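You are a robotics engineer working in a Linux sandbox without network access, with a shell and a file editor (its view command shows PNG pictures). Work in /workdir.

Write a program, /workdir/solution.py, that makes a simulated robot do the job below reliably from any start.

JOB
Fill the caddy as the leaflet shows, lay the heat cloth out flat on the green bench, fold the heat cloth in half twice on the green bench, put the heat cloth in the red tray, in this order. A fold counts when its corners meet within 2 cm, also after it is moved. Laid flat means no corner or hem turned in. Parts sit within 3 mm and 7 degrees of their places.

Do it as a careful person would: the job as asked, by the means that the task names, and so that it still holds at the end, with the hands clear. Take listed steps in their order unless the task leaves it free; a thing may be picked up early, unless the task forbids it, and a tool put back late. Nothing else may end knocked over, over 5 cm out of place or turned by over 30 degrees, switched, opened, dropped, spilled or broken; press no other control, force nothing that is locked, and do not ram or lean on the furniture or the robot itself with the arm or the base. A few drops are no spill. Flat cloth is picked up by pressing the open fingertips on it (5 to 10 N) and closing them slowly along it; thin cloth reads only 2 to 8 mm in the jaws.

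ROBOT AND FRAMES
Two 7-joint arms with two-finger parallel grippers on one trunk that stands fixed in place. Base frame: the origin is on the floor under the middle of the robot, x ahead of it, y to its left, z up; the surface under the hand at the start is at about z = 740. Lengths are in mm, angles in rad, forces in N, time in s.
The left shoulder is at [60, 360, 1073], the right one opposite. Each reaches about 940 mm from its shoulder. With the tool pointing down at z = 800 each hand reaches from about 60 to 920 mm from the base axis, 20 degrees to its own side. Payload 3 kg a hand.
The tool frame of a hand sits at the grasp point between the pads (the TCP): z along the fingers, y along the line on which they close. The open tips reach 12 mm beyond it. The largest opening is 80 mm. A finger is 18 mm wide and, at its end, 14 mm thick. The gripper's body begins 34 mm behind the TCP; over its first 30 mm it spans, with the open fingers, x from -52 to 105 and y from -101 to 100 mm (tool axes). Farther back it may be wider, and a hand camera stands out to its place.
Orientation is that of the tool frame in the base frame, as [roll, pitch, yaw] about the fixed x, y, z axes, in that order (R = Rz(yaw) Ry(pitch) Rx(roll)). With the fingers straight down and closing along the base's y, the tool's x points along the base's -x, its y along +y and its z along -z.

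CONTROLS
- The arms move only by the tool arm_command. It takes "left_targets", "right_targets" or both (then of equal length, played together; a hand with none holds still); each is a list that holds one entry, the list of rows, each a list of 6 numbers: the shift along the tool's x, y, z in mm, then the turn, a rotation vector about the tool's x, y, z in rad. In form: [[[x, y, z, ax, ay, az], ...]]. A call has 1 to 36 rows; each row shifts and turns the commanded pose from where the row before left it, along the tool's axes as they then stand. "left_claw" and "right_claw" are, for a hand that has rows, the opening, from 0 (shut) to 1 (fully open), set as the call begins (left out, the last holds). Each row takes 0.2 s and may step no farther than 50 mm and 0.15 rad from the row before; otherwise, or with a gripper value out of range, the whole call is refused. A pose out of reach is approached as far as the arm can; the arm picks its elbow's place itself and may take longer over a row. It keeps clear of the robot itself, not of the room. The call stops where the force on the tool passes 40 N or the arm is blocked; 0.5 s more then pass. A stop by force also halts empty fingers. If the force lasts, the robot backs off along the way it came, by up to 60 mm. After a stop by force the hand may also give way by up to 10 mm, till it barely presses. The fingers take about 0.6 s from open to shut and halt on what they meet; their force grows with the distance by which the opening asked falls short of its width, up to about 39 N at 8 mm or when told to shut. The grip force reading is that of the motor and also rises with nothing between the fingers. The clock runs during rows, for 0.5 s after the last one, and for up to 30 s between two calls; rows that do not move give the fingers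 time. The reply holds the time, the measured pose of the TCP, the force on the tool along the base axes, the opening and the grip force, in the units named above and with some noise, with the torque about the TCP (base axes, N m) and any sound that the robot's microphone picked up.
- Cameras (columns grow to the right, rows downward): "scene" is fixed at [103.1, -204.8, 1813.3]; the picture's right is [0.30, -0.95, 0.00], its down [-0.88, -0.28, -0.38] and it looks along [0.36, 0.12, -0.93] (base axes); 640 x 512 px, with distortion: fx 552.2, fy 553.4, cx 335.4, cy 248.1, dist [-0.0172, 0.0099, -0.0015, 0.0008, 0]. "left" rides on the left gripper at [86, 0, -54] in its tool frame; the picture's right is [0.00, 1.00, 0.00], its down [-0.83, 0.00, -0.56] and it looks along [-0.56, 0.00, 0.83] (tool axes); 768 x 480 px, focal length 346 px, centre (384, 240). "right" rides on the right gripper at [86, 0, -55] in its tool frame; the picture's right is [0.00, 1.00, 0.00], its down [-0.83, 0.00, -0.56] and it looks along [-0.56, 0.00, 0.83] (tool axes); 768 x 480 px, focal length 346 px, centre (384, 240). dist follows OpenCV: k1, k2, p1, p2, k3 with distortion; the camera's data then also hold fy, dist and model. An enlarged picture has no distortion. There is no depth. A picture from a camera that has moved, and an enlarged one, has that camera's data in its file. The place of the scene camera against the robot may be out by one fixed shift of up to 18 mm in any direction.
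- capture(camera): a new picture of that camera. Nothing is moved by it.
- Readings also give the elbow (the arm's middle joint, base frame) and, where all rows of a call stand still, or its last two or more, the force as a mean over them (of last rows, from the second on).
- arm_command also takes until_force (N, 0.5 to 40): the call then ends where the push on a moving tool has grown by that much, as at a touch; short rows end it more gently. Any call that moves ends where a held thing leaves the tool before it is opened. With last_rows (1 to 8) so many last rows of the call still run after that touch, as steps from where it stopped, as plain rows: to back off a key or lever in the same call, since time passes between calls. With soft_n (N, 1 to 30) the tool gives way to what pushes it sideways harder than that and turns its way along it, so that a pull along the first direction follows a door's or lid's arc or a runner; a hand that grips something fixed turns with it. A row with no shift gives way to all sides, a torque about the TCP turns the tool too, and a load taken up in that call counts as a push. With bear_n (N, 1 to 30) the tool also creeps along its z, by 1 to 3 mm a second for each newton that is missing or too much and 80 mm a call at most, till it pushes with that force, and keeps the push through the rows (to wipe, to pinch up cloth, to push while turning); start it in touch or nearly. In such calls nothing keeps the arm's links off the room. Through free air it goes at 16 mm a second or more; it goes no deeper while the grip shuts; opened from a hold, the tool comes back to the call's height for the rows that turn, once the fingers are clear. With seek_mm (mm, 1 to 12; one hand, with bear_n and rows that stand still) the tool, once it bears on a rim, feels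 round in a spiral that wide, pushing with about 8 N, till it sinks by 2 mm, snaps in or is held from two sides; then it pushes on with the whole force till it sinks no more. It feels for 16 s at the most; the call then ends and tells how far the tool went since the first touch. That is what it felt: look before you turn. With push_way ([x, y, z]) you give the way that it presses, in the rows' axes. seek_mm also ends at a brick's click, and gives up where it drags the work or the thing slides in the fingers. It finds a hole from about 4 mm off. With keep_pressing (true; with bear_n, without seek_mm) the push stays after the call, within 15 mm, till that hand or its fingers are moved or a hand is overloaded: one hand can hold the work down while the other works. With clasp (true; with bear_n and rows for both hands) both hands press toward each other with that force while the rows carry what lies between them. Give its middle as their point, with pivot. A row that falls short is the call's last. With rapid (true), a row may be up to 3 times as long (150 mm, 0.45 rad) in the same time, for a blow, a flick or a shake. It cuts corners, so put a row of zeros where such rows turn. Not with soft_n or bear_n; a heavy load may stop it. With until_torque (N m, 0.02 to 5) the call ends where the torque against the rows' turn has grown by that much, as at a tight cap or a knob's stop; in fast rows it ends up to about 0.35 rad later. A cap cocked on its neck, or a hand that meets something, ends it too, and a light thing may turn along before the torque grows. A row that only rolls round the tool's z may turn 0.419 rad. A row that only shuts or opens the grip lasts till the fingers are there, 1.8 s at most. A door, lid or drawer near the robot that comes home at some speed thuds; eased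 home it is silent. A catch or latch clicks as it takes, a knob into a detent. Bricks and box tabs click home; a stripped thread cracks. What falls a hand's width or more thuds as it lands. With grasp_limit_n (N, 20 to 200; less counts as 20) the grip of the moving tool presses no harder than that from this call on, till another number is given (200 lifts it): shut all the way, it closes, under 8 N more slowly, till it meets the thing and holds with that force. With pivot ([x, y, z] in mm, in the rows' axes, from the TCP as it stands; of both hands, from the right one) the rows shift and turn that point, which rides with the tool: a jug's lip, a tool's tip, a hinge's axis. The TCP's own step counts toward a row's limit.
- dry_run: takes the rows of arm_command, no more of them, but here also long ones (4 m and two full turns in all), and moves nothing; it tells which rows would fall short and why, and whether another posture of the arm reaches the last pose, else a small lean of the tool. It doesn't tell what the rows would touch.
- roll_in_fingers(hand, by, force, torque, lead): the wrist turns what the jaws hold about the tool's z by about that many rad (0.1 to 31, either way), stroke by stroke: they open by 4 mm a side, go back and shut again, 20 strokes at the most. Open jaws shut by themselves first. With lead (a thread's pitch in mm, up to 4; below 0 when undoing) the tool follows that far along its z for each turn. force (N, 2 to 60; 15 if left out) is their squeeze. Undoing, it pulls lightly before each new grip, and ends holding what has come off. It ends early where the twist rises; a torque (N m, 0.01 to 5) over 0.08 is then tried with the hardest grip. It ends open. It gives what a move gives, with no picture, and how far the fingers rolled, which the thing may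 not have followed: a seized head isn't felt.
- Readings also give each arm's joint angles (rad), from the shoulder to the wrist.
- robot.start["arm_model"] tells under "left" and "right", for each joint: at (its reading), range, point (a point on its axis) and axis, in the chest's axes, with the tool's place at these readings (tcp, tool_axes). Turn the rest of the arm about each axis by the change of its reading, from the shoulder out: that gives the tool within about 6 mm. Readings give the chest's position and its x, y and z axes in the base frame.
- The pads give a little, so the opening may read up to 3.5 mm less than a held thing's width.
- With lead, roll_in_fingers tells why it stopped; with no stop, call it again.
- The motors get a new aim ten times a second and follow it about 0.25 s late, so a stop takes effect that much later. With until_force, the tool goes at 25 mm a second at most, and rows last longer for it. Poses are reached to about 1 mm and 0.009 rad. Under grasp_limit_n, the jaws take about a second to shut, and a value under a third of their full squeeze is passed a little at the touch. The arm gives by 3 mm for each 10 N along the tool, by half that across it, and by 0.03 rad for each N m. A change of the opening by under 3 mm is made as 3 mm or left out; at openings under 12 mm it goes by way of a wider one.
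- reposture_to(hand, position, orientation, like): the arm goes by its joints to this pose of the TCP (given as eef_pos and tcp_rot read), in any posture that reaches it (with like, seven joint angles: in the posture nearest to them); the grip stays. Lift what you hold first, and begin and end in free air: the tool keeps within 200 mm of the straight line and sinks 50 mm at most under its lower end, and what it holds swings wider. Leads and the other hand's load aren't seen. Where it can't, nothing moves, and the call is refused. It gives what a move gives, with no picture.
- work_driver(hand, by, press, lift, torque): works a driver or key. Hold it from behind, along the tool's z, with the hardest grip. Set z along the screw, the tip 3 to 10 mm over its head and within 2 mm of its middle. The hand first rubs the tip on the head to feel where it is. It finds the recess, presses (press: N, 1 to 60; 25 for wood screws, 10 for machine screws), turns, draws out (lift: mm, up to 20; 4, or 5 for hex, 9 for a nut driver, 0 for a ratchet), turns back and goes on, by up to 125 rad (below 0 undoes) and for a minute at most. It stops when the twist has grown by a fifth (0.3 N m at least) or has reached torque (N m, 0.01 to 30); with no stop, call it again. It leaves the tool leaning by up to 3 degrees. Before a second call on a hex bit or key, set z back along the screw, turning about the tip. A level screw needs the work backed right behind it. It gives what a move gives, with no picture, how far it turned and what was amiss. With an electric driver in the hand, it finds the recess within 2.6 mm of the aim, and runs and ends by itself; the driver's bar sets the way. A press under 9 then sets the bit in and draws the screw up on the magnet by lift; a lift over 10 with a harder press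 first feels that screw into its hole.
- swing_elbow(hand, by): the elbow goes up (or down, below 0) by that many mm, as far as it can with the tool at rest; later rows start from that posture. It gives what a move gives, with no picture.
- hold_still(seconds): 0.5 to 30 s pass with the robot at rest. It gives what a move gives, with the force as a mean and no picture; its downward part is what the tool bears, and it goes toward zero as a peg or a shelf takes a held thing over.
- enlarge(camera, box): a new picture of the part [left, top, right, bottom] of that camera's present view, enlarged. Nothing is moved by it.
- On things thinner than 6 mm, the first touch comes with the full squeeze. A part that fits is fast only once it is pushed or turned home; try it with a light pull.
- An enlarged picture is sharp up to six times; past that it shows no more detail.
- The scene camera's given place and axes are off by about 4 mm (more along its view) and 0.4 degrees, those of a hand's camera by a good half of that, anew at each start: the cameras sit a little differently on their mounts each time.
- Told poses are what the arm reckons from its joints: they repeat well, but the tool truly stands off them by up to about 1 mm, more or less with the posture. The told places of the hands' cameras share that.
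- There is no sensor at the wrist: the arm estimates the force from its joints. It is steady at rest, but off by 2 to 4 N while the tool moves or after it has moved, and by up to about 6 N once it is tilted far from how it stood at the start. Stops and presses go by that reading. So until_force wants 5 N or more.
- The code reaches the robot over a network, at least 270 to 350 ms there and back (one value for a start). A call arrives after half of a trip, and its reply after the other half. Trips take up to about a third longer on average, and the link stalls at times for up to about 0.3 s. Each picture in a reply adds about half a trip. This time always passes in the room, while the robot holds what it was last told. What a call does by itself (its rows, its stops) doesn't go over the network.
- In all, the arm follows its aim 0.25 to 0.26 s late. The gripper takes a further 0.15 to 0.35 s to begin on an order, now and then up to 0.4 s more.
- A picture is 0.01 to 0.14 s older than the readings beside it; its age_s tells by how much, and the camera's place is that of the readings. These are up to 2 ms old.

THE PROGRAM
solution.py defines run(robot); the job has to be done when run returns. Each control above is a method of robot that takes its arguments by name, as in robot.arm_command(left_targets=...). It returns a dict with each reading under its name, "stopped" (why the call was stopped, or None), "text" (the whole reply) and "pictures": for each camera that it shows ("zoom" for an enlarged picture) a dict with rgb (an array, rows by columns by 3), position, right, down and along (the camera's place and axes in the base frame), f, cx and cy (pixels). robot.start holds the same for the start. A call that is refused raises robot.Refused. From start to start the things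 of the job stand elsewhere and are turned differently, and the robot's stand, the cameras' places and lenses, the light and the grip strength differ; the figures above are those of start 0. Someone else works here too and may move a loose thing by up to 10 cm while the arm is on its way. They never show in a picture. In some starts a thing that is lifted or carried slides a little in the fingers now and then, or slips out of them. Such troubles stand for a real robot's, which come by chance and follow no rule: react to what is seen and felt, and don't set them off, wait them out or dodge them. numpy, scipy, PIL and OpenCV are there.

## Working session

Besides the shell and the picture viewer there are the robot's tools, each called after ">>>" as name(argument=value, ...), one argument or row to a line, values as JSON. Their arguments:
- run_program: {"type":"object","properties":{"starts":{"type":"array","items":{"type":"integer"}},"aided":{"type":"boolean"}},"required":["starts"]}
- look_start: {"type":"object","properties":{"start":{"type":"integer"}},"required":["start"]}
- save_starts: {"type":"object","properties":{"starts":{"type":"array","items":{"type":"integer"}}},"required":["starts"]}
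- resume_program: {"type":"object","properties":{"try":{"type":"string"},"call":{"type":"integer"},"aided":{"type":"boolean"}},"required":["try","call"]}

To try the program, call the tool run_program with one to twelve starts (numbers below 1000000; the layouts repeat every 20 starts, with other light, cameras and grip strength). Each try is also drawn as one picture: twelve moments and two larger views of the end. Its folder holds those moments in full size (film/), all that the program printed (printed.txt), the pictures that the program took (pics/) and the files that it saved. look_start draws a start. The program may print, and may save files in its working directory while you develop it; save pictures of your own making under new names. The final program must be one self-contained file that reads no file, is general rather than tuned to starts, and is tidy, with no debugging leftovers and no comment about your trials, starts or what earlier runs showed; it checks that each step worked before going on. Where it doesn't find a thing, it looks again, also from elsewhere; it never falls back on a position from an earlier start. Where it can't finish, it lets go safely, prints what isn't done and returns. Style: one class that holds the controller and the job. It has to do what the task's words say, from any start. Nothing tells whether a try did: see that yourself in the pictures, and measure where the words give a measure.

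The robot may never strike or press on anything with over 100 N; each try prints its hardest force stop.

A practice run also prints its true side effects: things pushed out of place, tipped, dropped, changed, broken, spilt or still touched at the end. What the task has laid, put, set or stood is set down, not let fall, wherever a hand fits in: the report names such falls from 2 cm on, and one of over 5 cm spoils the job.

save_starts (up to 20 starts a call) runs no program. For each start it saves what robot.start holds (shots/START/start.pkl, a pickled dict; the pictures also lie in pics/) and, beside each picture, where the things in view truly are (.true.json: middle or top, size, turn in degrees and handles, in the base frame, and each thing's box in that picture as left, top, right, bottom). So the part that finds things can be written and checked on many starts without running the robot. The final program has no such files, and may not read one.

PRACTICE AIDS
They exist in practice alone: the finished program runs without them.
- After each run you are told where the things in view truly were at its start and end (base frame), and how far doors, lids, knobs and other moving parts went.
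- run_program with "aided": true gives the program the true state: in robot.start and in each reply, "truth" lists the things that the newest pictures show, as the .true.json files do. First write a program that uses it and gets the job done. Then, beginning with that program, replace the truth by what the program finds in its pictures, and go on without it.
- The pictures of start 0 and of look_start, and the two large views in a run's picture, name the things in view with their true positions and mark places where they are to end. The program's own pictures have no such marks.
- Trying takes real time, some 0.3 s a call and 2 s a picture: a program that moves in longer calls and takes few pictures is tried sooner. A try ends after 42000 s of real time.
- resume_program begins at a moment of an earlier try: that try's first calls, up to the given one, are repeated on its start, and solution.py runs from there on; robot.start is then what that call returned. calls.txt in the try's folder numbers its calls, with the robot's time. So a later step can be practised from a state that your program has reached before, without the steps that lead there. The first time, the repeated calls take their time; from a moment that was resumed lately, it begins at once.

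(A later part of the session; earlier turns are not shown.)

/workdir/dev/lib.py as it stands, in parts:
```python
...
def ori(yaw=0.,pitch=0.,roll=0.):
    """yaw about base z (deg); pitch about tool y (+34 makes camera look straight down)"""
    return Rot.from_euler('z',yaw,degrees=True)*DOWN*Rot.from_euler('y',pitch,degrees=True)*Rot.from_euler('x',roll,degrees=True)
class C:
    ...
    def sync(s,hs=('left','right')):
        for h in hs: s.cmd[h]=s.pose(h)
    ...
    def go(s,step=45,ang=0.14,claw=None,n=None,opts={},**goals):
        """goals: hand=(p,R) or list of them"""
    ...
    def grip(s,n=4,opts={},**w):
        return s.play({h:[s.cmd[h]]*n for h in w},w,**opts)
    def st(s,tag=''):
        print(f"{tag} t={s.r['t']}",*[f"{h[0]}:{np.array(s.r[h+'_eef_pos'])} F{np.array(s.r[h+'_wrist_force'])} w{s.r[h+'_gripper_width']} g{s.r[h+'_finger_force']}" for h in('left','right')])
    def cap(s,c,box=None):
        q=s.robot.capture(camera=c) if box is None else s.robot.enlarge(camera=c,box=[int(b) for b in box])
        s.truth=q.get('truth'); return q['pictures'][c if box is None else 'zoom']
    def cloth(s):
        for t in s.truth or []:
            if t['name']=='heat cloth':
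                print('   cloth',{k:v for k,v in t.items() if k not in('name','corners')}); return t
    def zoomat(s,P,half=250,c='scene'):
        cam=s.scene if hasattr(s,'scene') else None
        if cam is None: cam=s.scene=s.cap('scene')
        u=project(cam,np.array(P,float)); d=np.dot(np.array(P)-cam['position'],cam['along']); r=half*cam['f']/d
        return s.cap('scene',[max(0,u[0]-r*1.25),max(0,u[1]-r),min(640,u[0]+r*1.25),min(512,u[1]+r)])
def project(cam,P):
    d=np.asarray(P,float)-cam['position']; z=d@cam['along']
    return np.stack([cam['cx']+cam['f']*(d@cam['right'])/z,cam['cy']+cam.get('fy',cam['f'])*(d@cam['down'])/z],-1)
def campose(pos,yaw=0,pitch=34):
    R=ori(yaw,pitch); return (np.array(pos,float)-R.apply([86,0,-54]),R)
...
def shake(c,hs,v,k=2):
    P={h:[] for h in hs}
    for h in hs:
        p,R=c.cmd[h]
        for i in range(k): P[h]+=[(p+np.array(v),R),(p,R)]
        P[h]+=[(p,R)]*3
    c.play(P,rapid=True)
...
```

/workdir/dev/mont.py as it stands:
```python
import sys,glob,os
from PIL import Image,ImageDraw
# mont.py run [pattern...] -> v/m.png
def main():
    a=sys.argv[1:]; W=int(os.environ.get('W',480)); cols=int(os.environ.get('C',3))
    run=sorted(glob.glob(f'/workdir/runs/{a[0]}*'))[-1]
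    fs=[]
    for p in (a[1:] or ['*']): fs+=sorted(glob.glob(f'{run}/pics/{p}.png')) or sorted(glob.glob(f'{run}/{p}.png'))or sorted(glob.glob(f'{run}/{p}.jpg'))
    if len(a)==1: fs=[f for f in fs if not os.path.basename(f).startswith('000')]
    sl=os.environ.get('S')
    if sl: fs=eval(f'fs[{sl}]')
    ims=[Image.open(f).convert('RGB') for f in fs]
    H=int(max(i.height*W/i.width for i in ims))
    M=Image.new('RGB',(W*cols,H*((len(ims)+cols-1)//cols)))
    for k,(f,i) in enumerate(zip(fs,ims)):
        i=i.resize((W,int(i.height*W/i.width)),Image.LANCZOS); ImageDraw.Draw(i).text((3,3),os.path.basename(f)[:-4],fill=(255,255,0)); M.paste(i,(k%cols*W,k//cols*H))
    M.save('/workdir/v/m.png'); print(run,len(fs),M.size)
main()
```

>>> resume_program(
  try="009_start10",
  call=56,
  aided=true,
)

```text
start 10: the program ran to its end; ended at 150 s after 18 calls; force stops 1, the hardest at 42 N; side effects: heat cloth is still touched; picture: runs/012_start10/film.png
truly, at the start (base frame, mm): wooden caddy middle [469.0, 394.0, 757.0], turned 88.0 degrees; green stringer tube middle [564.0, 405.0, 797.0], turned -91.0 degrees; red stringer tube middle [566.0, 348.0, 797.0], turned -87.0 degrees; blue stringer tube middle [515.0, 185.0, 797.0], turned -56.0 degrees; black stringer tube middle [507.0, 238.0, 797.0], turned -64.0 degrees; short candle middle [290.0, 386.0, 779.0], turned -112.0 degrees; short candle middle [366.0, 433.0, 779.0], turned -116.0 degrees; candle block middle [412.0, 204.0, 765.0], turned -146.0 degrees; glue bottle middle [269.0, 276.0, 784.0], turned 101.0 degrees; heat cloth middle [508.0, -64.0, 759.0], its own corners [[496.0, -2.0, 741.0], [446.0, -122.0, 747.0], [509.0, -206.0, 741.0], [565.0, 8.0, 741.0]],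 30% lying open; green bench top [570.0, -7.0, 740.0], turned 90.0 degrees; kit tray top [440.0, -385.0, 744.0], turned -90.0 degrees; leaflet middle [708.0, 362.0, 873.0], turned -87.0 degrees; red tray middle [440.0, -385.0, 755.0], turned -90.0 degrees
truly, at the end (base frame, mm): wooden caddy middle [469.0, 394.0, 757.0], turned 88.0 degrees; green stringer tube middle [564.0, 405.0, 797.0], turned -91.0 degrees; red stringer tube middle [566.0, 348.0, 797.0], turned -87.0 degrees; blue stringer tube middle [475.0, 232.0, 751.0], turned -145.0 degrees; black stringer tube middle [507.0, 238.0, 797.0], turned -64.0 degrees; short candle middle [290.0, 386.0, 779.0], turned -112.0 degrees; short candle middle [366.0, 433.0, 779.0], turned -116.0 degrees; candle block middle [412.0, 204.0, 765.0], turned -146.0 degrees; glue bottle middle [269.0, 276.0, 784.0], turned 101.0 degrees; heat cloth middle [606.0, -52.0, 1017.0], its own corners [[633.0, -230.0, 1138.0], [623.0, 76.0, 1113.0], [619.0, 125.0, 861.0], [597.0, -186.0, 874.0]], 14% lying open; green bench top [570.0, -7.0, 740.0], turned 90.0 degrees; kit tray top [440.0, -385.0, 744.0], turned -90.0 degrees; leaflet middle [708.0, 362.0, 873.0], turned -87.0 degrees
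   cloth {'centre': [505.0, -19.0, 743.0], 'top_z': 765.0, 'own_corners': [[461.0, -256.0, 741.0], [656.0, 5.0, 741.0], [434.0, 214.0, 753.0], [598.0, -26.0, 741.0]], 'lies_open': 0.52}
   >> ['stopped in row 1 (right hand): the force on the tool passed its limit at 42 N (the readings are from after the stop); the commanded pose is now the measured one']
pinched 128.1 [ 462.  -234.3  752.7] [-0.8 -0.2  0.8] w 3.1 g 24.8
pinched 142.0 [620.8   4.2 754.7] [-2.4  0.3  6.9] w 4.1 g 4.1
 t=143.6 l:[620.7   5.7 902.4] F[ 0.   2.  -0.8] w2.4 g25.0 r:[ 461.8 -233.9  903.3] F[0.1 0.1 0.3] w3.1 g24.6
 t=145.9 l:[ 618.6   59.3 1150.7] F[-0.6  0.3  0.2] w2.4 g25.0 r:[ 619.6 -200.2 1149.8] F[ 0.  -0.4  0.2] w3.1 g24.6
 t=147.0 l:[ 620.7   64.6 1149.1] F[-0.4  0.3 -0.1] w2.4 g25.0 r:[ 620.6 -205.1 1149.6] F[-0.3  0.7  0.4] w3.1 g24.1
 t=148.1 l:[ 620.3   69.9 1149.7] F[0.5 0.1 0.2] w2.4 g25.3 r:[ 619.9 -210.  1149.4] F[-0.2  0.5 -0.1] w3.1 g24.8
 t=149.3 l:[ 620.8   74.6 1149.9] F[-0.2  0.1 -0.4] w2.4 g25.2 r:[ 619.8 -214.8 1150.3] F[0.5 1.9 0.7] w3.1 g24.5
   cloth {'centre': [607.0, -52.0, 1017.0], 'top_z': 1152.0, 'own_corners': [[633.0, -230.0, 1138.0], [623.0, 75.0, 1113.0], [622.0, 124.0, 862.0], [597.0, -185.0, 874.0]], 'lies_open': 0.14}
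117.41900968551636
```

```bash
cd /workdir; W=500 C=3 S=-3: python3 dev/mont.py 012; tail -1 runs/012*/calls.txt
```

```text
/workdir/runs/012_start10 3 (1500, 400)
74 149.7 s capture
```

View /workdir/v/m.png

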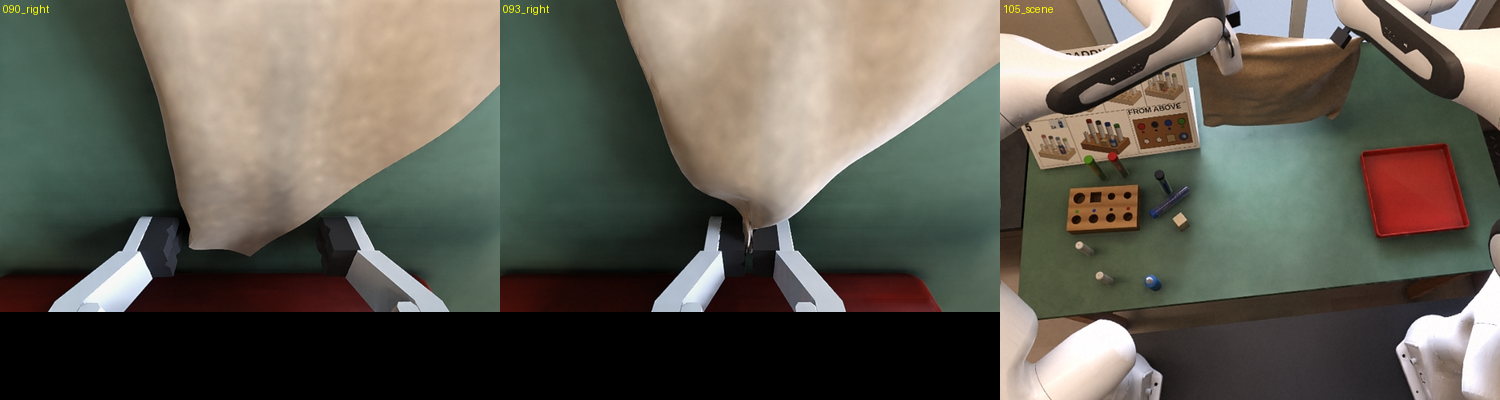

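```bash
cd /workdir; cat > solution.py <<'EOF'
import sys; sys.path.insert(0,'/workdir/dev')
from lib import *
def run(robot):
    c=C(robot); t0=time.time()
    def both(pts,step):
        c.go(left=[([x,72,z],None) for x,z in pts],right=[([x,-228,z],None) for x,z in pts],step=step)
    both([(680,1100)],30); c.grip(left=0,n=3)
    both([(680,1030),(430,810),(340,765)],25); c.st()
    c.grip(left=40,right=40)
    both([(330,800),(330,900)],40)
    c.go(left=([400,450,1100],ori()),right=campose([480,-80,1150]))
    c.cap('right'); t=c.cloth()
    print(time.time()-t0)
EOF
```

```text
(no output)
```

>>> resume_program(
  try="012_start10",
  call=74,
  aided=true,
)

```text
start 10: the program ran to its end; ended at 167 s after 7 calls; force stops 1, the hardest at 42 N; side effects: none; picture: runs/013_start10/film.png
truly, at the start (base frame, mm): wooden caddy middle [469.0, 394.0, 757.0], turned 88.0 degrees; green stringer tube middle [564.0, 405.0, 797.0], turned -91.0 degrees; red stringer tube middle [566.0, 348.0, 797.0], turned -87.0 degrees; blue stringer tube middle [515.0, 185.0, 797.0], turned -56.0 degrees; black stringer tube middle [507.0, 238.0, 797.0], turned -64.0 degrees; short candle middle [290.0, 386.0, 779.0], turned -112.0 degrees; short candle middle [366.0, 433.0, 779.0], turned -116.0 degrees; candle block middle [412.0, 204.0, 765.0], turned -146.0 degrees; glue bottle middle [269.0, 276.0, 784.0], turned 101.0 degrees; heat cloth middle [508.0, -64.0, 759.0], its own corners [[496.0, -2.0, 741.0], [446.0, -122.0, 747.0], [509.0, -206.0, 741.0], [565.0, 8.0, 741.0]], 30% lying open; green bench top [570.0, -7.0, 740.0], turned 90.0 degrees; kit tray top [440.0, -385.0, 744.0], turned -90.0 degrees; leaflet middle [708.0,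 362.0, 873.0], turned -87.0 degrees; red tray middle [440.0, -385.0, 755.0], turned -90.0 degrees
truly, at the end (base frame, mm): wooden caddy middle [469.0, 394.0, 757.0], turned 88.0 degrees; green stringer tube middle [564.0, 405.0, 797.0], turned -91.0 degrees; red stringer tube middle [566.0, 348.0, 797.0], turned -87.0 degrees; blue stringer tube middle [475.0, 232.0, 751.0], turned -145.0 degrees; black stringer tube middle [507.0, 238.0, 797.0], turned -64.0 degrees; short candle middle [290.0, 386.0, 779.0], turned -112.0 degrees; short candle middle [366.0, 433.0, 779.0], turned -116.0 degrees; candle block middle [412.0, 204.0, 765.0], turned -146.0 degrees; glue bottle middle [269.0, 276.0, 784.0], turned 101.0 degrees; heat cloth middle [436.0, -58.0, 743.0], its own corners [[344.0, -231.0, 741.0], [358.0, 68.0, 742.0], [527.0, 116.0, 741.0], [560.0, -180.0, 743.0]], 75% lying open; green bench top [570.0, -7.0, 740.0], turned 90.0 degrees; kit tray top [440.0, -385.0, 744.0], turned -90.0 degrees; leaflet middle [708.0, 362.0, 873.0], turned -87.0 degrees; red tray middle [440.0, -385.0, 755.0], turned -90.0 degrees
 t=158.1 l:[340.7  69.8 765.2] F[-0.2 -3.9 -0.2] w2.7 g25.1 r:[ 342.4 -228.9  765.2] F[1.8 4.7 2.1] w3.1 g25.3
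   cloth {'centre': [436.0, -58.0, 743.0], 'top_z': 766.0, 'own_corners': [[344.0, -231.0, 741.0], [358.0, 68.0, 742.0], [527.0, 116.0, 741.0], [560.0, -180.0, 743.0]], 'lies_open': 0.75}
33.615731954574585
```

```bash
cd /workdir; W=768 C=1 S=-1: python3 dev/mont.py 013; tail -1 runs/013*/calls.txt
```

```text
/workdir/runs/013_start10 1 (768, 480)
81 166.5 s capture
```

View /workdir/v/m.png

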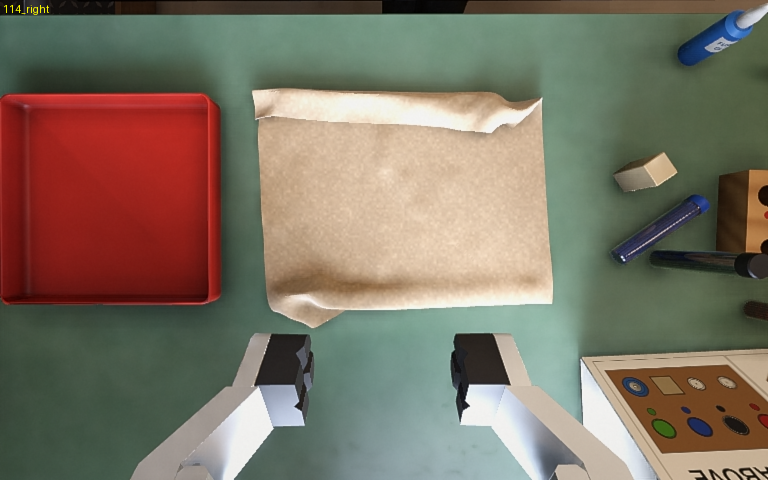

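```bash
cd /workdir
cat > solution.py <<'EOF'
import sys; sys.path.insert(0,'/workdir/dev')
from lib import *
def run(robot):
    c=C(robot); t0=time.time()
    def both(pts,step,**k):
        c.go(left=[([x,75,z],None) for x,z in pts],right=[([x,-215,z],None) for x,z in pts],step=step,**k)
    def look(): c.zoomat([620,-60,960],230); c.cloth()
    look()
    shake(c,('left','right'),[0,0,100],k=2); c.st(); look()
    shake(c,('left','right'),[-100,0,0],k=2); c.st(); c.grip(left=0,n=5); look()
    print(time.time()-t0)
EOF
```

```text
(no output)
```

>>> resume_program(
  try="012_start10",
  call=74,
  aided=true,
)

```text
start 10: the program ran to its end; ended at 159 s after 7 calls; force stops 0; side effects: heat cloth is still touched; picture: runs/014_start10/film.png
truly, at the start (base frame, mm): wooden caddy middle [469.0, 394.0, 757.0], turned 88.0 degrees; green stringer tube middle [564.0, 405.0, 797.0], turned -91.0 degrees; red stringer tube middle [566.0, 348.0, 797.0], turned -87.0 degrees; blue stringer tube middle [515.0, 185.0, 797.0], turned -56.0 degrees; black stringer tube middle [507.0, 238.0, 797.0], turned -64.0 degrees; short candle middle [290.0, 386.0, 779.0], turned -112.0 degrees; short candle middle [366.0, 433.0, 779.0], turned -116.0 degrees; candle block middle [412.0, 204.0, 765.0], turned -146.0 degrees; glue bottle middle [269.0, 276.0, 784.0], turned 101.0 degrees; heat cloth middle [508.0, -64.0, 759.0], its own corners [[496.0, -2.0, 741.0], [446.0, -122.0, 747.0], [509.0, -206.0, 741.0], [565.0, 8.0, 741.0]], 30% lying open; green bench top [570.0, -7.0, 740.0], turned 90.0 degrees; kit tray top [440.0, -385.0, 744.0], turned -90.0 degrees; leaflet middle [708.0, 362.0, 873.0], turned -87.0 degrees; red tray middle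 [440.0, -385.0, 755.0], turned -90.0 degrees
truly, at the end (base frame, mm): wooden caddy middle [469.0, 394.0, 757.0], turned 88.0 degrees; green stringer tube middle [564.0, 405.0, 797.0], turned -91.0 degrees; red stringer tube middle [566.0, 348.0, 797.0], turned -87.0 degrees; blue stringer tube middle [475.0, 232.0, 751.0], turned -145.0 degrees; black stringer tube middle [507.0, 238.0, 797.0], turned -64.0 degrees; short candle middle [290.0, 386.0, 779.0], turned -112.0 degrees; short candle middle [366.0, 433.0, 779.0], turned -116.0 degrees; candle block middle [412.0, 204.0, 765.0], turned -146.0 degrees; glue bottle middle [269.0, 276.0, 784.0], turned 101.0 degrees; heat cloth middle [608.0, -52.0, 1016.0], its own corners [[634.0, -229.0, 1138.0], [622.0, 75.0, 1113.0], [629.0, 123.0, 861.0], [597.0, -189.0, 871.0]], 14% lying open; green bench top [570.0, -7.0, 740.0], turned 90.0 degrees; kit tray top [440.0, -385.0, 744.0], turned -90.0 degrees; leaflet middle [708.0, 362.0, 873.0], turned -87.0 degrees
   cloth {'centre': [607.0, -52.0, 1017.0], 'top_z': 1152.0, 'own_corners': [[633.0, -229.0, 1138.0], [623.0, 76.0, 1113.0], [621.0, 125.0, 861.0], [597.0, -185.0, 874.0]], 'lies_open': 0.14}
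 t=153.4 l:[ 621.    74.6 1149.6] F[-0.2 -0.1 -0.9] w2.4 g25.4 r:[ 620.  -214.5 1149.9] F[-0.3  0.8 -0.4] w3.1 g25.1
   cloth {'centre': [608.0, -52.0, 1017.0], 'top_z': 1152.0, 'own_corners': [[633.0, -229.0, 1138.0], [623.0, 75.0, 1113.0], [624.0, 123.0, 861.0], [596.0, -187.0, 873.0]], 'lies_open': 0.14}
 t=156.5 l:[ 620.6   74.9 1149.2] F[-0.6 -0.2 -1.3] w2.4 g25.3 r:[ 620.5 -214.7 1149.1] F[-1.3 -0.3  0.6] w3.1 g25.2
   cloth {'centre': [606.0, -52.0, 1016.0], 'top_z': 1151.0, 'own_corners': [[634.0, -229.0, 1138.0], [622.0, 75.0, 1113.0], [623.0, 123.0, 861.0], [590.0, -188.0, 872.0]], 'lies_open': 0.14}
26.634825468063354
```

```bash
cd /workdir; W=520 C=3 S=-3: python3 dev/mont.py 014; tail -1 runs/014*/calls.txt
```

```text
/workdir/runs/014_start10 3 (1560, 416)
81 158.8 s enlarge
```

View /workdir/v/m.png

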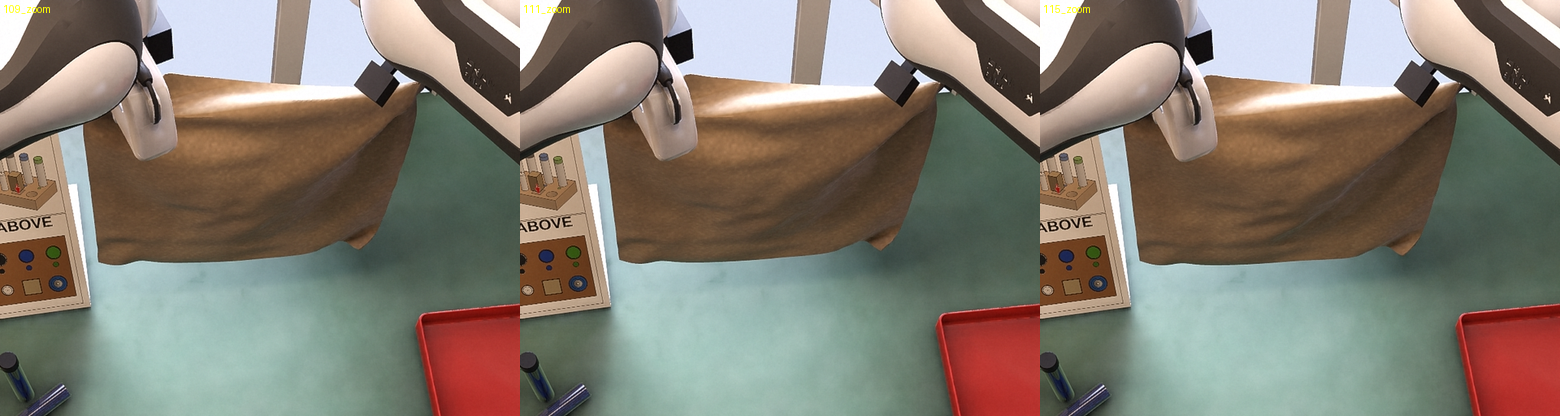

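```bash
cd /workdir; cat >> dev/lib.py <<'EOF'
import json,glob
def load(f):
    f=sorted(glob.glob(f))[-1]
    cam={k:(np.array(v) if isinstance(v,list) else v) for k,v in json.load(open(f[:-4]+'.json')).items()}
    cam['rgb']=cv2.imread(f)[:,:,::-1].copy(); return cam
def ray(cam,u,v): return cam['along']+cam['right']*(u-cam['cx'])/cam['f']+cam['down']*(v-cam['cy'])/cam.get('fy',cam['f'])
def hit(cam,u,v,val,ax=2):
    d=ray(cam,u,v); return cam['position']+d*(val-cam['position'][ax])/d[ax]
EOF
python3 - <<'EOF'
import sys; sys.path.insert(0,'/workdir/dev')
from lib import *
cam=load('runs/014*/pics/109_zoom.png'); k=640/520
for u,v in((98,262),(358,248),(200,258),(418,84),(165,74)): print(hit(cam,u*k,v*k,620,0))
print(project(cam,np.array([[633.0, -229.0, 1138.0], [623.0, 76.0, 1113.0], [621.0, 125.0, 861.0], [597.0, -185.0, 874.0]]))/k)
cam=load('runs/013*/pics/114_right.png')
im=cam['rgb'][:,:,::-1].copy(); im=cv2.resize(im,None,fx=3,fy=3,interpolation=cv2.INTER_CUBIC)
for p in project(cam,np.array([[344.0, -231.0, 741.0], [358.0, 68.0, 742.0], [527.0, 116.0, 741.0], [560.0, -180.0, 743.0]])): cv2.circle(im,tuple((p*3+1).astype(int)),5,(0,0,255),-1)
cv2.imwrite('v/a.png',im[220:1020,700:1720])
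for u,v in((252,90),(542,98),(552,303),(268,305)): print(hit(cam,u,v,742))
EOF
```

```text
[620.  131.8 864.1]
[ 620.  -186.7  837.2]
[620.    9.4 850.2]
[ 620.  -201.3 1135.2]
[ 620.    34.9 1179.3]
[[445.   68.3]
 [125.3 123.2]
 [103.9 262.1]
 [364.1 249.2]]
[ 305.2 -237.4  742. ]
[315. 104. 742.]
[556.4 116.4 742. ]
[ 558.8 -219.1  742. ]
```

View /workdir/v/a.png

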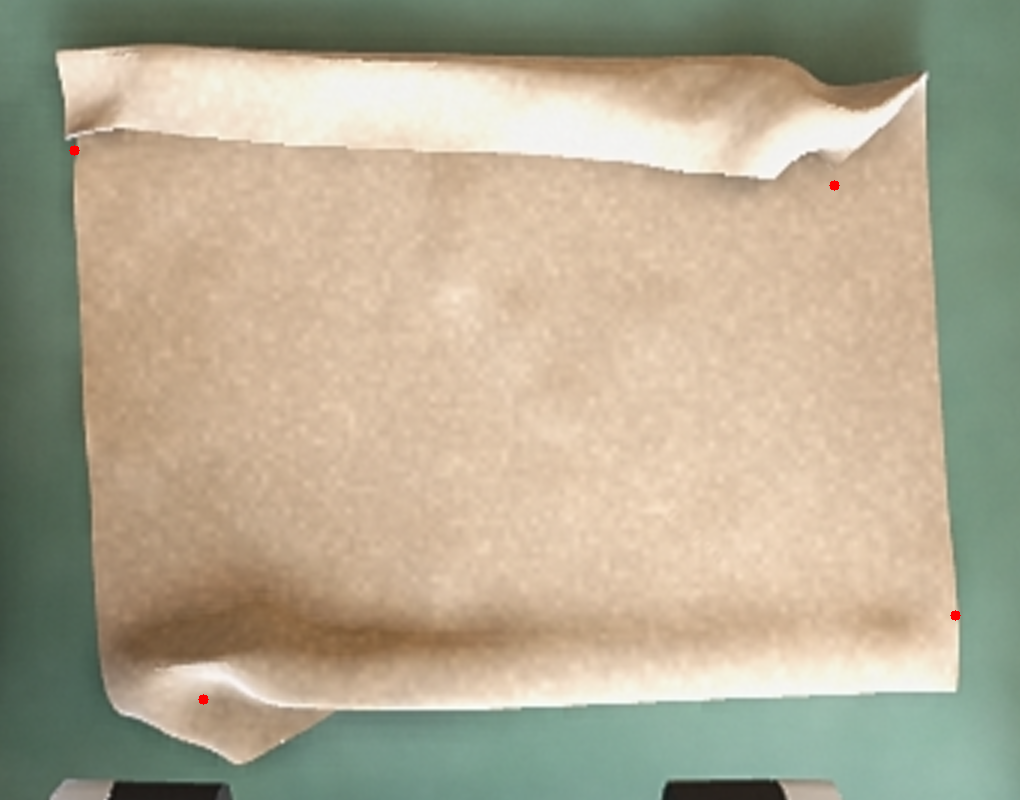

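```bash
cd /workdir; cat > solution.py <<'EOF'
import sys; sys.path.insert(0,'/workdir/dev')
from lib import *
def run(robot):
    c=C(robot); t0=time.time()
    def both(pts,step,**k):
        c.go(left=[([x,73,z],None) for x,z in pts],right=[([x,-222,z],None) for x,z in pts],step=step,**k)
    def look(): c.zoomat([520,-60,760],230); c.cloth()
    # shallow then 45
    both([(740,1100)],40); c.grip(left=0,n=4); both([(740,1060)],20)
    both([(600,1000),(340,770)],49); c.st('shallow'); look()
    both([(560,1000),(680,1100)],49); c.grip(left=0,n=6); both([(680,1060)],20)
    both([(580,1000),(340,770)],120,opts=dict(rapid=True)); c.st('rapid'); look()
    both([(560,1000),(680,1100)],49); c.grip(left=0,n=6); both([(680,1060)],20)
    both([(340,770)],49); c.st('straight'); look()
    print(time.time()-t0)
EOF
```

```text
(no output)
```

>>> resume_program(
  try="012_start10",
  call=74,
  aided=true,
)

```text
start 10: the program ran to its end; ended at 180 s after 16 calls; force stops 0; side effects: heat cloth is still touched; picture: runs/015_start10/film.png
truly, at the start (base frame, mm): wooden caddy middle [469.0, 394.0, 757.0], turned 88.0 degrees; green stringer tube middle [564.0, 405.0, 797.0], turned -91.0 degrees; red stringer tube middle [566.0, 348.0, 797.0], turned -87.0 degrees; blue stringer tube middle [515.0, 185.0, 797.0], turned -56.0 degrees; black stringer tube middle [507.0, 238.0, 797.0], turned -64.0 degrees; short candle middle [290.0, 386.0, 779.0], turned -112.0 degrees; short candle middle [366.0, 433.0, 779.0], turned -116.0 degrees; candle block middle [412.0, 204.0, 765.0], turned -146.0 degrees; glue bottle middle [269.0, 276.0, 784.0], turned 101.0 degrees; heat cloth middle [508.0, -64.0, 759.0], its own corners [[496.0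, -2.0, 741.0], [446.0, -122.0, 747.0], [509.0, -206.0, 741.0], [565.0, 8.0, 741.0]], 30% lying open; green bench top [570.0, -7.0, 740.0], turned 90.0 degrees; kit tray top [440.0, -385.0, 744.0], turned -90.0 degrees; leaflet middle [708.0, 362.0, 873.0], turned -87.0 degrees; red tray middle [440.0, -385.0, 755.0], turned -90.0 degrees
truly, at the end (base frame, mm): wooden caddy middle [469.0, 394.0, 757.0], turned 88.0 degrees; green stringer tube middle [564.0, 405.0, 797.0], turned -91.0 degrees; red stringer tube middle [566.0, 348.0, 797.0], turned -87.0 degrees; blue stringer tube middle [475.0, 232.0, 751.0], turned -145.0 degrees; black stringer tube middle [507.0, 238.0, 797.0], turned -64.0 degrees; short candle middle [290.0, 386.0, 779.0], turned -112.0 degrees; short candle middle [366.0, 433.0, 779.0], turned -116.0 degrees; glue bottle middle [269.0, 276.0, 784.0], turned 101.0 degrees; heat cloth middle [441.0, -57.0, 745.0], its own corners [[355.0, -239.0, 759.0], [352.0, 76.0, 742.0], [595.0, 118.0, 741.0], [599.0, -210.0, 741.0]], 83% lying open; green bench top [570.0, -7.0, 740.0], turned 90.0 degrees; kit tray top [440.0, -385.0, 744.0], turned -90.0 degrees; red tray middle [440.0, -385.0, 755.0], turned -90.0 degrees
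   >> ['left hand out of reach, approached as far as the arm can: row 4 (row 4: joint 1 at its end (1 is at the shoulder); short by 18.0 mm and 0.0 rad)']
   short [(array([ 723.4,   72.7, 1107.1]), array([ 740.,   73., 1100.])), (array([ 741.3, -220.9, 1100.2]), array([ 740., -222., 1100.]))]
   >> ['left hand out of reach, approached as far as the arm can: row 3 (row 3: joint 1 at its end (1 is at the shoulder); short by 8.0 mm and 0.0 rad)']
   short [(array([ 737.2,   74.1, 1067.5]), array([ 740.,   73., 1060.])), (array([ 738.8, -222. , 1059.9]), array([ 740., -222., 1060.]))]
shallow t=158.4 l:[341.   73.5 770.1] F[-0.6 -5.6  0.5] w2.7 g24.7 r:[ 340.4 -224.7  770. ] F[-0.3  4.9  0.2] w3.1 g25.2
   cloth {'centre': [440.0, -58.0, 745.0], 'top_z': 772.0, 'own_corners': [[354.0, -239.0, 759.0], [350.0, 75.0, 742.0], [596.0, 117.0, 741.0], [570.0, -185.0, 741.0]], 'lies_open': 0.82}
rapid t=168.7 l:[341.5  74.4 770.5] F[-0.6 -4.4  0.3] w2.4 g24.6 r:[ 340.9 -224.1  770.4] F[0.6 3.3 1.4] w3.1 g25.2
   cloth {'centre': [440.0, -57.0, 745.0], 'top_z': 772.0, 'own_corners': [[354.0, -239.0, 759.0], [351.0, 76.0, 742.0], [596.0, 117.0, 741.0], [571.0, -185.0, 741.0]], 'lies_open': 0.82}
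straight t=178.8 l:[341.7  74.5 769.4] F[-0.5 -3.9 -0.4] w2.4 g24.8 r:[ 342.  -224.5  770.5] F[0.3 4.7 0.4] w3.1 g24.7
   cloth {'centre': [441.0, -57.0, 745.0], 'top_z': 773.0, 'own_corners': [[355.0, -239.0, 759.0], [352.0, 76.0, 742.0], [595.0, 118.0, 741.0], [599.0, -210.0, 741.0]], 'lies_open': 0.83}
88.54351782798767
```

```bash
cd /workdir; W=520 C=3 S=-3: python3 dev/mont.py 015; tail -22 runs/015*/calls.txt | tr '\n' ';'
```

```text
/workdir/runs/015_start10 3 (1560, 416)
69 143.6 s arm_command;70 145.9 s arm_command;71 147.0 s arm_command;72 148.1 s arm_command;73 149.3 s arm_command;74 149.7 s capture;75 151.6 s arm_command;76 153.3 s arm_command;77 155.1 s arm_command;78 158.4 s arm_command;79 158.8 s capture;80 159.4 s enlarge;81 163.0 s arm_command;82 165.1 s arm_command;83 166.4 s arm_command;84 168.7 s arm_command;85 169.1 s enlarge;86 172.4 s arm_command;87 174.5 s arm_command;88 175.8 s arm_command;89 178.8 s arm_command;90 179.2 s enlarge;
```

View /workdir/v/m.png

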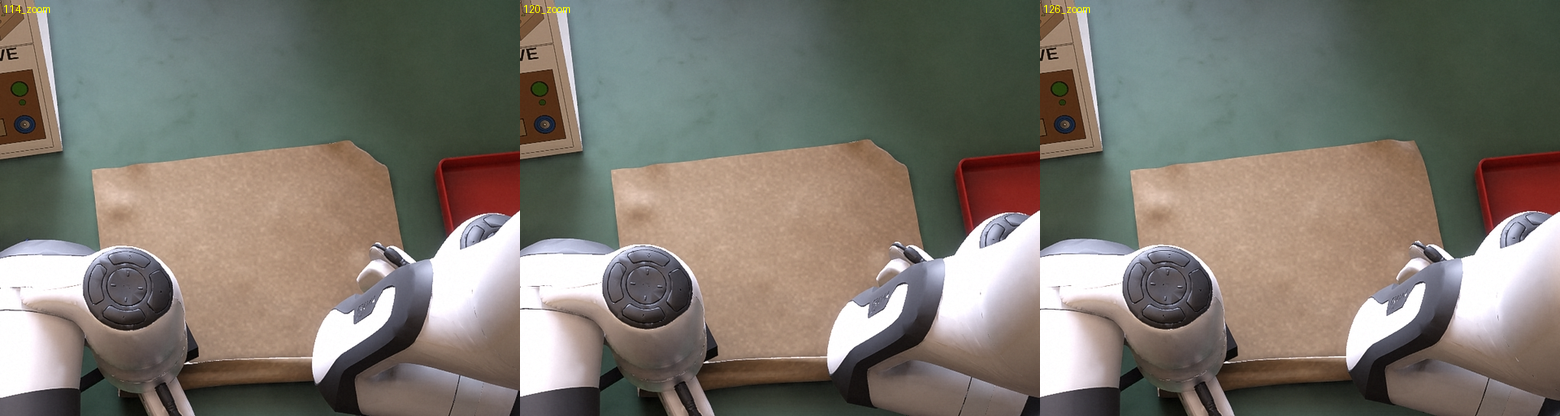

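```bash
cd /workdir; cat >> dev/lib.py <<'EOF'
def pinch(c,h,P,yaw,w=40,pic=False,F=7,roll=0,pitch=0,hi=850,z0=760):
    c.go(**{h:[([P[0],P[1],hi],ori(yaw,pitch,roll)),([P[0],P[1],z0],None)]},claw={h:w})
    c.go(**{h:([P[0],P[1],745],None)},step=4,opts=dict(until_force=5))
    if pic: c.cap(h)
    c.grip(**{h:13},n=2,opts=dict(bear_n=F)); 
    c.grip(**{h:0},n=3); print('pinched',c.r['t'],np.array(c.r[h+'_eef_pos']),np.array(c.r[h+'_wrist_force']),'w',c.r[h+'_gripper_width'],'g',c.r[h+'_finger_force'])
    if pic: c.cap(h)
    p,R=c.cmd[h]; c.cmd[h]=(p-[0,0,2.5],R)
    return c.r[h+'_gripper_width']
def home(c,h,p,yaw=0):
    c.r=c.robot.reposture_to(hand=h,position=list(p),orientation=list(ori(yaw).as_euler('xyz')),like=[0.1,0,0.1,2.2,0,1,0.2]); c.sync([h])
EOF
cat > solution.py <<'EOF'
import sys; sys.path.insert(0,'/workdir/dev')
from lib import *
def run(robot):
    c=C(robot); t0=time.time()
    def both(pts,step,**k):
        c.go(left=[([x,103,z],None) for x,z in pts],right=[([x,-203,z],None) for x,z in pts],step=step,**k)
    def look(): c.zoomat([520,-60,760],230); return c.cloth()
    c.grip(left=40,right=40)
    c.go(left=([330,74,950],None),right=([330,-224,950],None))
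    home(c,'left',[450,200,1050]); print(c.r['left_joint angles'])
    t=look(); cs=np.array(t['own_corners'])[:,:2]
    Cc,D=cs[2],cs[3]
    # yaw -90: tool +y = base +x (outer finger); roll>0 lowers +y finger
    if pinch(c,'left',Cc+[2-18,-15],-90,w=36,roll=2,pic=True)<0.5: return
    if pinch(c,'right',[Cc[0]+2+2-18,-203],90,w=36,roll=-2,pic=True)<0.5: return
    both([(580,800),(520,950),(450,1120)],40); c.st()
    c.grip(left=0,n=4)
    c.zoomat([450,-60,950],250); c.cloth()
    print(time.time()-t0)
EOF
```

```text
(no output)
```

>>> resume_program(
  try="015_start10",
  call=90,
  aided=true,
)

```text
start 10: the program ran to its end; ended at 226 s after 20 calls; force stops 0; side effects: heat cloth is still touched; picture: runs/016_start10/film.png
truly, at the start (base frame, mm): wooden caddy middle [469.0, 394.0, 757.0], turned 88.0 degrees; green stringer tube middle [564.0, 405.0, 797.0], turned -91.0 degrees; red stringer tube middle [566.0, 348.0, 797.0], turned -87.0 degrees; blue stringer tube middle [515.0, 185.0, 797.0], turned -56.0 degrees; black stringer tube middle [507.0, 238.0, 797.0], turned -64.0 degrees; short candle middle [290.0, 386.0, 779.0], turned -112.0 degrees; short candle middle [366.0, 433.0, 779.0], turned -116.0 degrees; candle block middle [412.0, 204.0, 765.0], turned -146.0 degrees; glue bottle middle [269.0, 276.0, 784.0], turned 101.0 degrees; heat cloth middle [508.0, -64.0, 759.0], its own corners [[496.0, -2.0, 741.0], [446.0, -122.0, 747.0], [509.0, -206.0, 741.0], [565.0, 8.0, 741.0]], 30% lying open; green bench top [570.0, -7.0, 740.0], turned 90.0 degrees; kit tray top [440.0, -385.0, 744.0], turned -90.0 degrees; leaflet middle [708.0, 362.0, 873.0], turned -87.0 degrees; red tray middle [440.0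, -385.0, 755.0], turned -90.0 degrees
truly, at the end (base frame, mm): green stringer tube middle [564.0, 405.0, 797.0], turned -91.0 degrees; red stringer tube middle [566.0, 348.0, 797.0], turned -87.0 degrees; blue stringer tube middle [475.0, 232.0, 751.0], turned -145.0 degrees; short candle middle [290.0, 386.0, 779.0], turned -112.0 degrees; candle block middle [412.0, 204.0, 765.0], turned -146.0 degrees; glue bottle middle [269.0, 276.0, 784.0], turned 101.0 degrees; heat cloth middle [449.0, -49.0, 968.0], its own corners [[422.0, -209.0, 807.0], [439.0, 111.0, 810.0], [450.0, 116.0, 1110.0], [449.0, -208.0, 1107.0]], 11% lying open; green bench top [570.0, -7.0, 740.0], turned 90.0 degrees; kit tray top [440.0, -385.0, 744.0], turned -90.0 degrees; red tray middle [440.0, -385.0, 755.0], turned -90.0 degrees
[0.38, -0.358, 0.009, 2.506, 0.003, 0.993, 0.386]
   cloth {'centre': [440.0, -55.0, 743.0], 'top_z': 769.0, 'own_corners': [[339.0, -226.0, 741.0], [367.0, 85.0, 742.0], [596.0, 119.0, 741.0], [598.0, -209.0, 741.0]], 'lies_open': 0.85}
pinched 205.4 [580.6 104.1 753.8] [-2.2  0.5  7. ] w 3.1 g 5.9
pinched 218.2 [ 582.6 -203.   753.7] [-0.1 -0.9  7.2] w 2.7 g 25.2
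 t=222.9 l:[ 450.5  103.3 1121.9] F[-0.2  1.2 -0.6] w3.1 g5.7 r:[ 449.2 -202.  1119.2] F[-0.5 -0.3 -0.8] w2.7 g25.2
   cloth {'centre': [448.0, -49.0, 968.0], 'top_z': 1125.0, 'own_corners': [[421.0, -209.0, 807.0], [436.0, 110.0, 810.0], [450.0, 116.0, 1110.0], [449.0, -208.0, 1107.0]], 'lies_open': 0.11}
98.96112275123596
```

```bash
cd /workdir; W=520 C=3 S=-6: python3 dev/mont.py 016; tail -20 runs/016*/calls.txt | tr '\n' ';'
```

```text
/workdir/runs/016_start10 6 (1560, 832)
91 181.9 s arm_command;92 186.0 s arm_command;93 190.0 s reposture_to;94 190.4 s capture;95 191.0 s enlarge;96 194.9 s arm_command;97 196.4 s arm_command;98 196.8 s capture;99 199.1 s arm_command;100 205.4 s arm_command;101 205.8 s capture;102 210.9 s arm_command;103 212.6 s arm_command;104 213.0 s capture;105 216.3 s arm_command;106 218.2 s arm_command;107 218.6 s capture;108 222.9 s arm_command;109 225.4 s arm_command;110 225.8 s enlarge;
```

View /workdir/v/m.png

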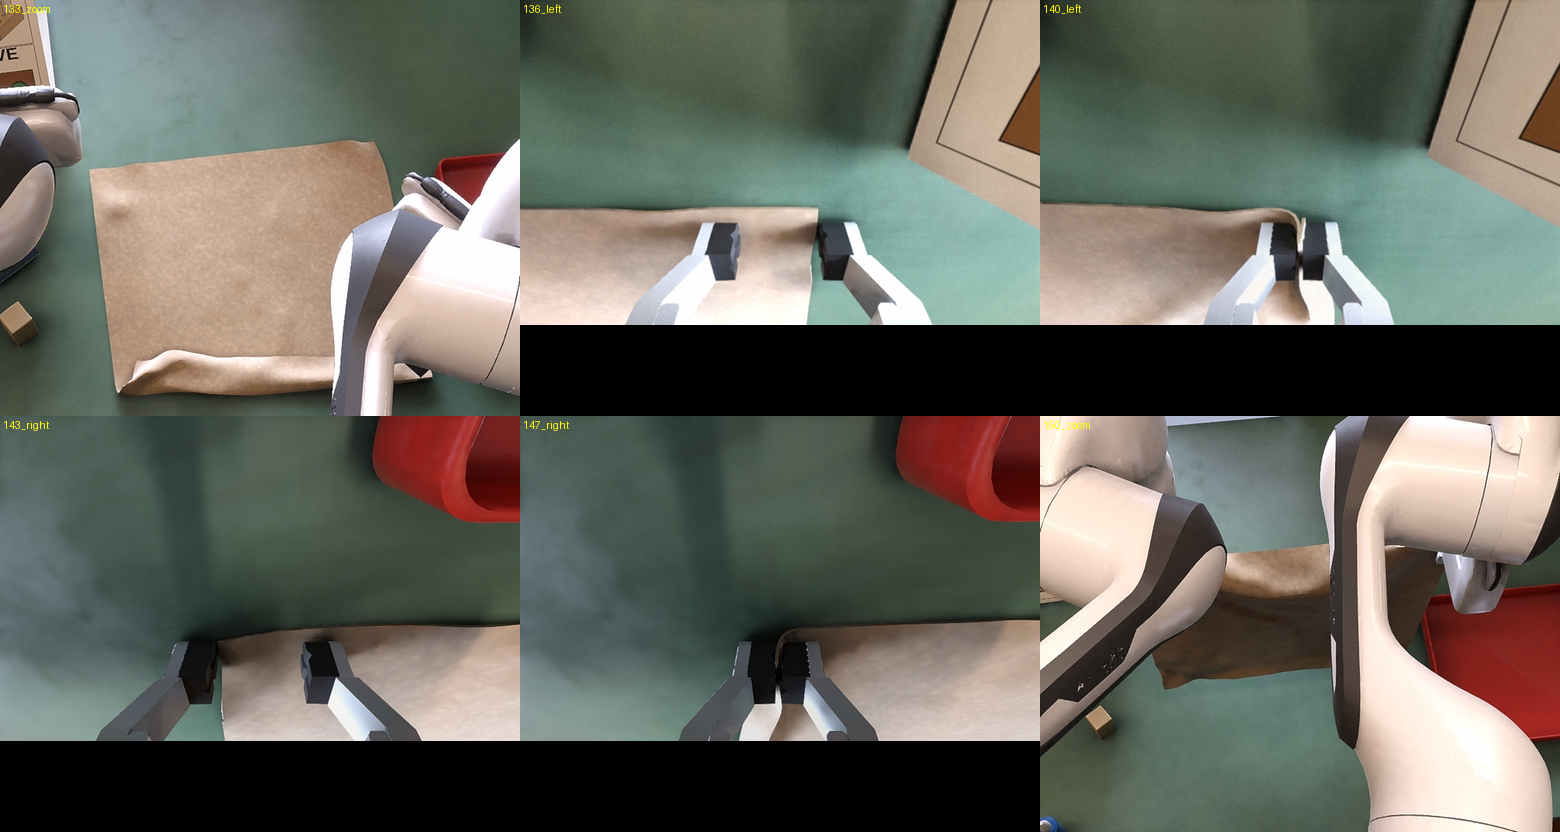

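```bash
cd /workdir; sed -n 57,66p runs/012*/calls.txt | tr '\n' ';'; cat > solution.py <<'EOF'
import sys; sys.path.insert(0,'/workdir/dev')
from lib import *
def run(robot):
    c=C(robot); t0=time.time()
    def both(pts,step,**k):
        c.go(left=[([x,93,z],None) for x,z in pts],right=[([x,-215,z],None) for x,z in pts],step=step,**k)
    both([(240,1110)],40); c.grip(left=0,n=1); both([(240,1075)],20); c.st()
    both([(610,765)],49); both([(620,757)],10); c.st()
    c.cap('left'); c.cloth()
    c.grip(left=36,right=36,n=1); c.st()
    c.cap('left'); c.cloth()
    both([(620,800)],20); c.cap('left'); c.cloth()
    both([(600,950)],49)
    c.go(left=([400,450,1100],ori()),right=campose([440,-60,1150]))
    c.cap('right'); t=c.cloth()
    print(time.time()-t0)
EOF
```

```text
57 118.0 s arm_command;58 118.4 s capture;59 122.3 s arm_command;60 123.9 s arm_command;61 124.3 s capture;62 126.3 s arm_command;63 128.1 s arm_command;64 128.5 s capture;65 131.5 s arm_command;66 133.4 s arm_command;
```

>>> resume_program(
  try="016_start10",
  call=110,
  aided=true,
)

```text
start 10: the program ran to its end; ended at 248 s after 13 calls; force stops 0; side effects: none; picture: runs/017_start10/film.png
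truly, at the start (base frame, mm): wooden caddy middle [469.0, 394.0, 757.0], turned 88.0 degrees; green stringer tube middle [564.0, 405.0, 797.0], turned -91.0 degrees; red stringer tube middle [566.0, 348.0, 797.0], turned -87.0 degrees; blue stringer tube middle [515.0, 185.0, 797.0], turned -56.0 degrees; black stringer tube middle [507.0, 238.0, 797.0], turned -64.0 degrees; short candle middle [290.0, 386.0, 779.0], turned -112.0 degrees; short candle middle [366.0, 433.0, 779.0], turned -116.0 degrees; candle block middle [412.0, 204.0, 765.0], turned -146.0 degrees; glue bottle middle [269.0, 276.0, 784.0], turned 101.0 degrees; heat cloth middle [508.0, -64.0, 759.0], its own corners [[496.0, -2.0, 741.0], [446.0, -122.0, 747.0], [509.0, -206.0, 741.0], [565.0, 8.0, 741.0]], 30% lying open; green bench top [570.0, -7.0, 740.0], turned 90.0 degrees; kit tray top [440.0, -385.0, 744.0], turned -90.0 degrees; leaflet middle [708.0, 362.0, 873.0], turned -87.0 degrees; red tray middle [440.0, -385.0, 755.0], turned -90.0 degrees
truly, at the end (base frame, mm): wooden caddy middle [469.0, 394.0, 757.0], turned 88.0 degrees; green stringer tube middle [564.0, 405.0, 797.0], turned -91.0 degrees; red stringer tube middle [566.0, 348.0, 797.0], turned -87.0 degrees; blue stringer tube middle [475.0, 232.0, 751.0], turned -145.0 degrees; black stringer tube middle [507.0, 238.0, 797.0], turned -64.0 degrees; short candle middle [290.0, 386.0, 779.0], turned -112.0 degrees; short candle middle [366.0, 433.0, 779.0], turned -116.0 degrees; candle block middle [412.0, 204.0, 765.0], turned -146.0 degrees; glue bottle middle [269.0, 276.0, 784.0], turned 101.0 degrees; heat cloth middle [482.0, -62.0, 742.0], its own corners [[316.0, -233.0, 745.0], [317.0, 99.0, 742.0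], [628.0, 105.0, 741.0], [630.0, -220.0, 741.0]], 99% lying open; green bench top [570.0, -7.0, 740.0], turned 90.0 degrees; kit tray top [440.0, -385.0, 744.0], turned -90.0 degrees; leaflet middle [708.0, 362.0, 873.0], turned -87.0 degrees
 t=231.9 l:[ 240.1   92.6 1074.7] F[-1.1  0.1 -0.9] w3.1 g5.9 r:[ 240.2 -214.5 1075.5] F[-0.2 -1.3  1.4] w2.7 g25.3
 t=236.3 l:[621.   92.2 757.9] F[-0.3  0.9 -0.1] w3.1 g6.0 r:[ 619.4 -215.8  757.5] F[-0.4 -1.3  0.9] w2.7 g25.3
   cloth {'centre': [482.0, -62.0, 742.0], 'top_z': 760.0, 'own_corners': [[316.0, -233.0, 745.0], [317.0, 99.0, 742.0], [620.0, 105.0, 744.0], [619.0, -222.0, 745.0]], 'lies_open': 0.97}
 t=238.8 l:[620.8  92.4 757.5] F[0.4 0.7 0.3] w36.0 g0.0 r:[ 619.4 -215.7  757.5] F[-0.2 -1.5  0.8] w35.7 g0.0
   cloth {'centre': [482.0, -62.0, 742.0], 'top_z': 757.0, 'own_corners': [[316.0, -233.0, 745.0], [317.0, 99.0, 742.0], [628.0, 105.0, 741.0], [630.0, -220.0, 741.0]], 'lies_open': 0.99}
   cloth {'centre': [482.0, -62.0, 742.0], 'top_z': 757.0, 'own_corners': [[316.0, -233.0, 745.0], [317.0, 99.0, 742.0], [628.0, 105.0, 741.0], [630.0, -220.0, 741.0]], 'lies_open': 0.99}
   cloth {'centre': [482.0, -62.0, 742.0], 'top_z': 757.0, 'own_corners': [[316.0, -233.0, 745.0], [317.0, 99.0, 742.0], [628.0, 105.0, 741.0], [630.0, -220.0, 741.0]], 'lies_open': 0.99}
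50.23351192474365
```

```bash
cd /workdir; W=640 C=2 S=-4: python3 dev/mont.py 017; tail -14 runs/017*/calls.txt | tr '\n' ';'
```

```text
/workdir/runs/017_start10 4 (1280, 800)
110 225.8 s enlarge;111 228.8 s arm_command;112 230.6 s arm_command;113 231.9 s arm_command;114 234.9 s arm_command;115 236.3 s arm_command;116 236.7 s capture;117 238.8 s arm_command;118 239.2 s capture;119 240.9 s arm_command;120 241.3 s capture;121 243.2 s arm_command;122 247.3 s arm_command;123 247.7 s capture;
```

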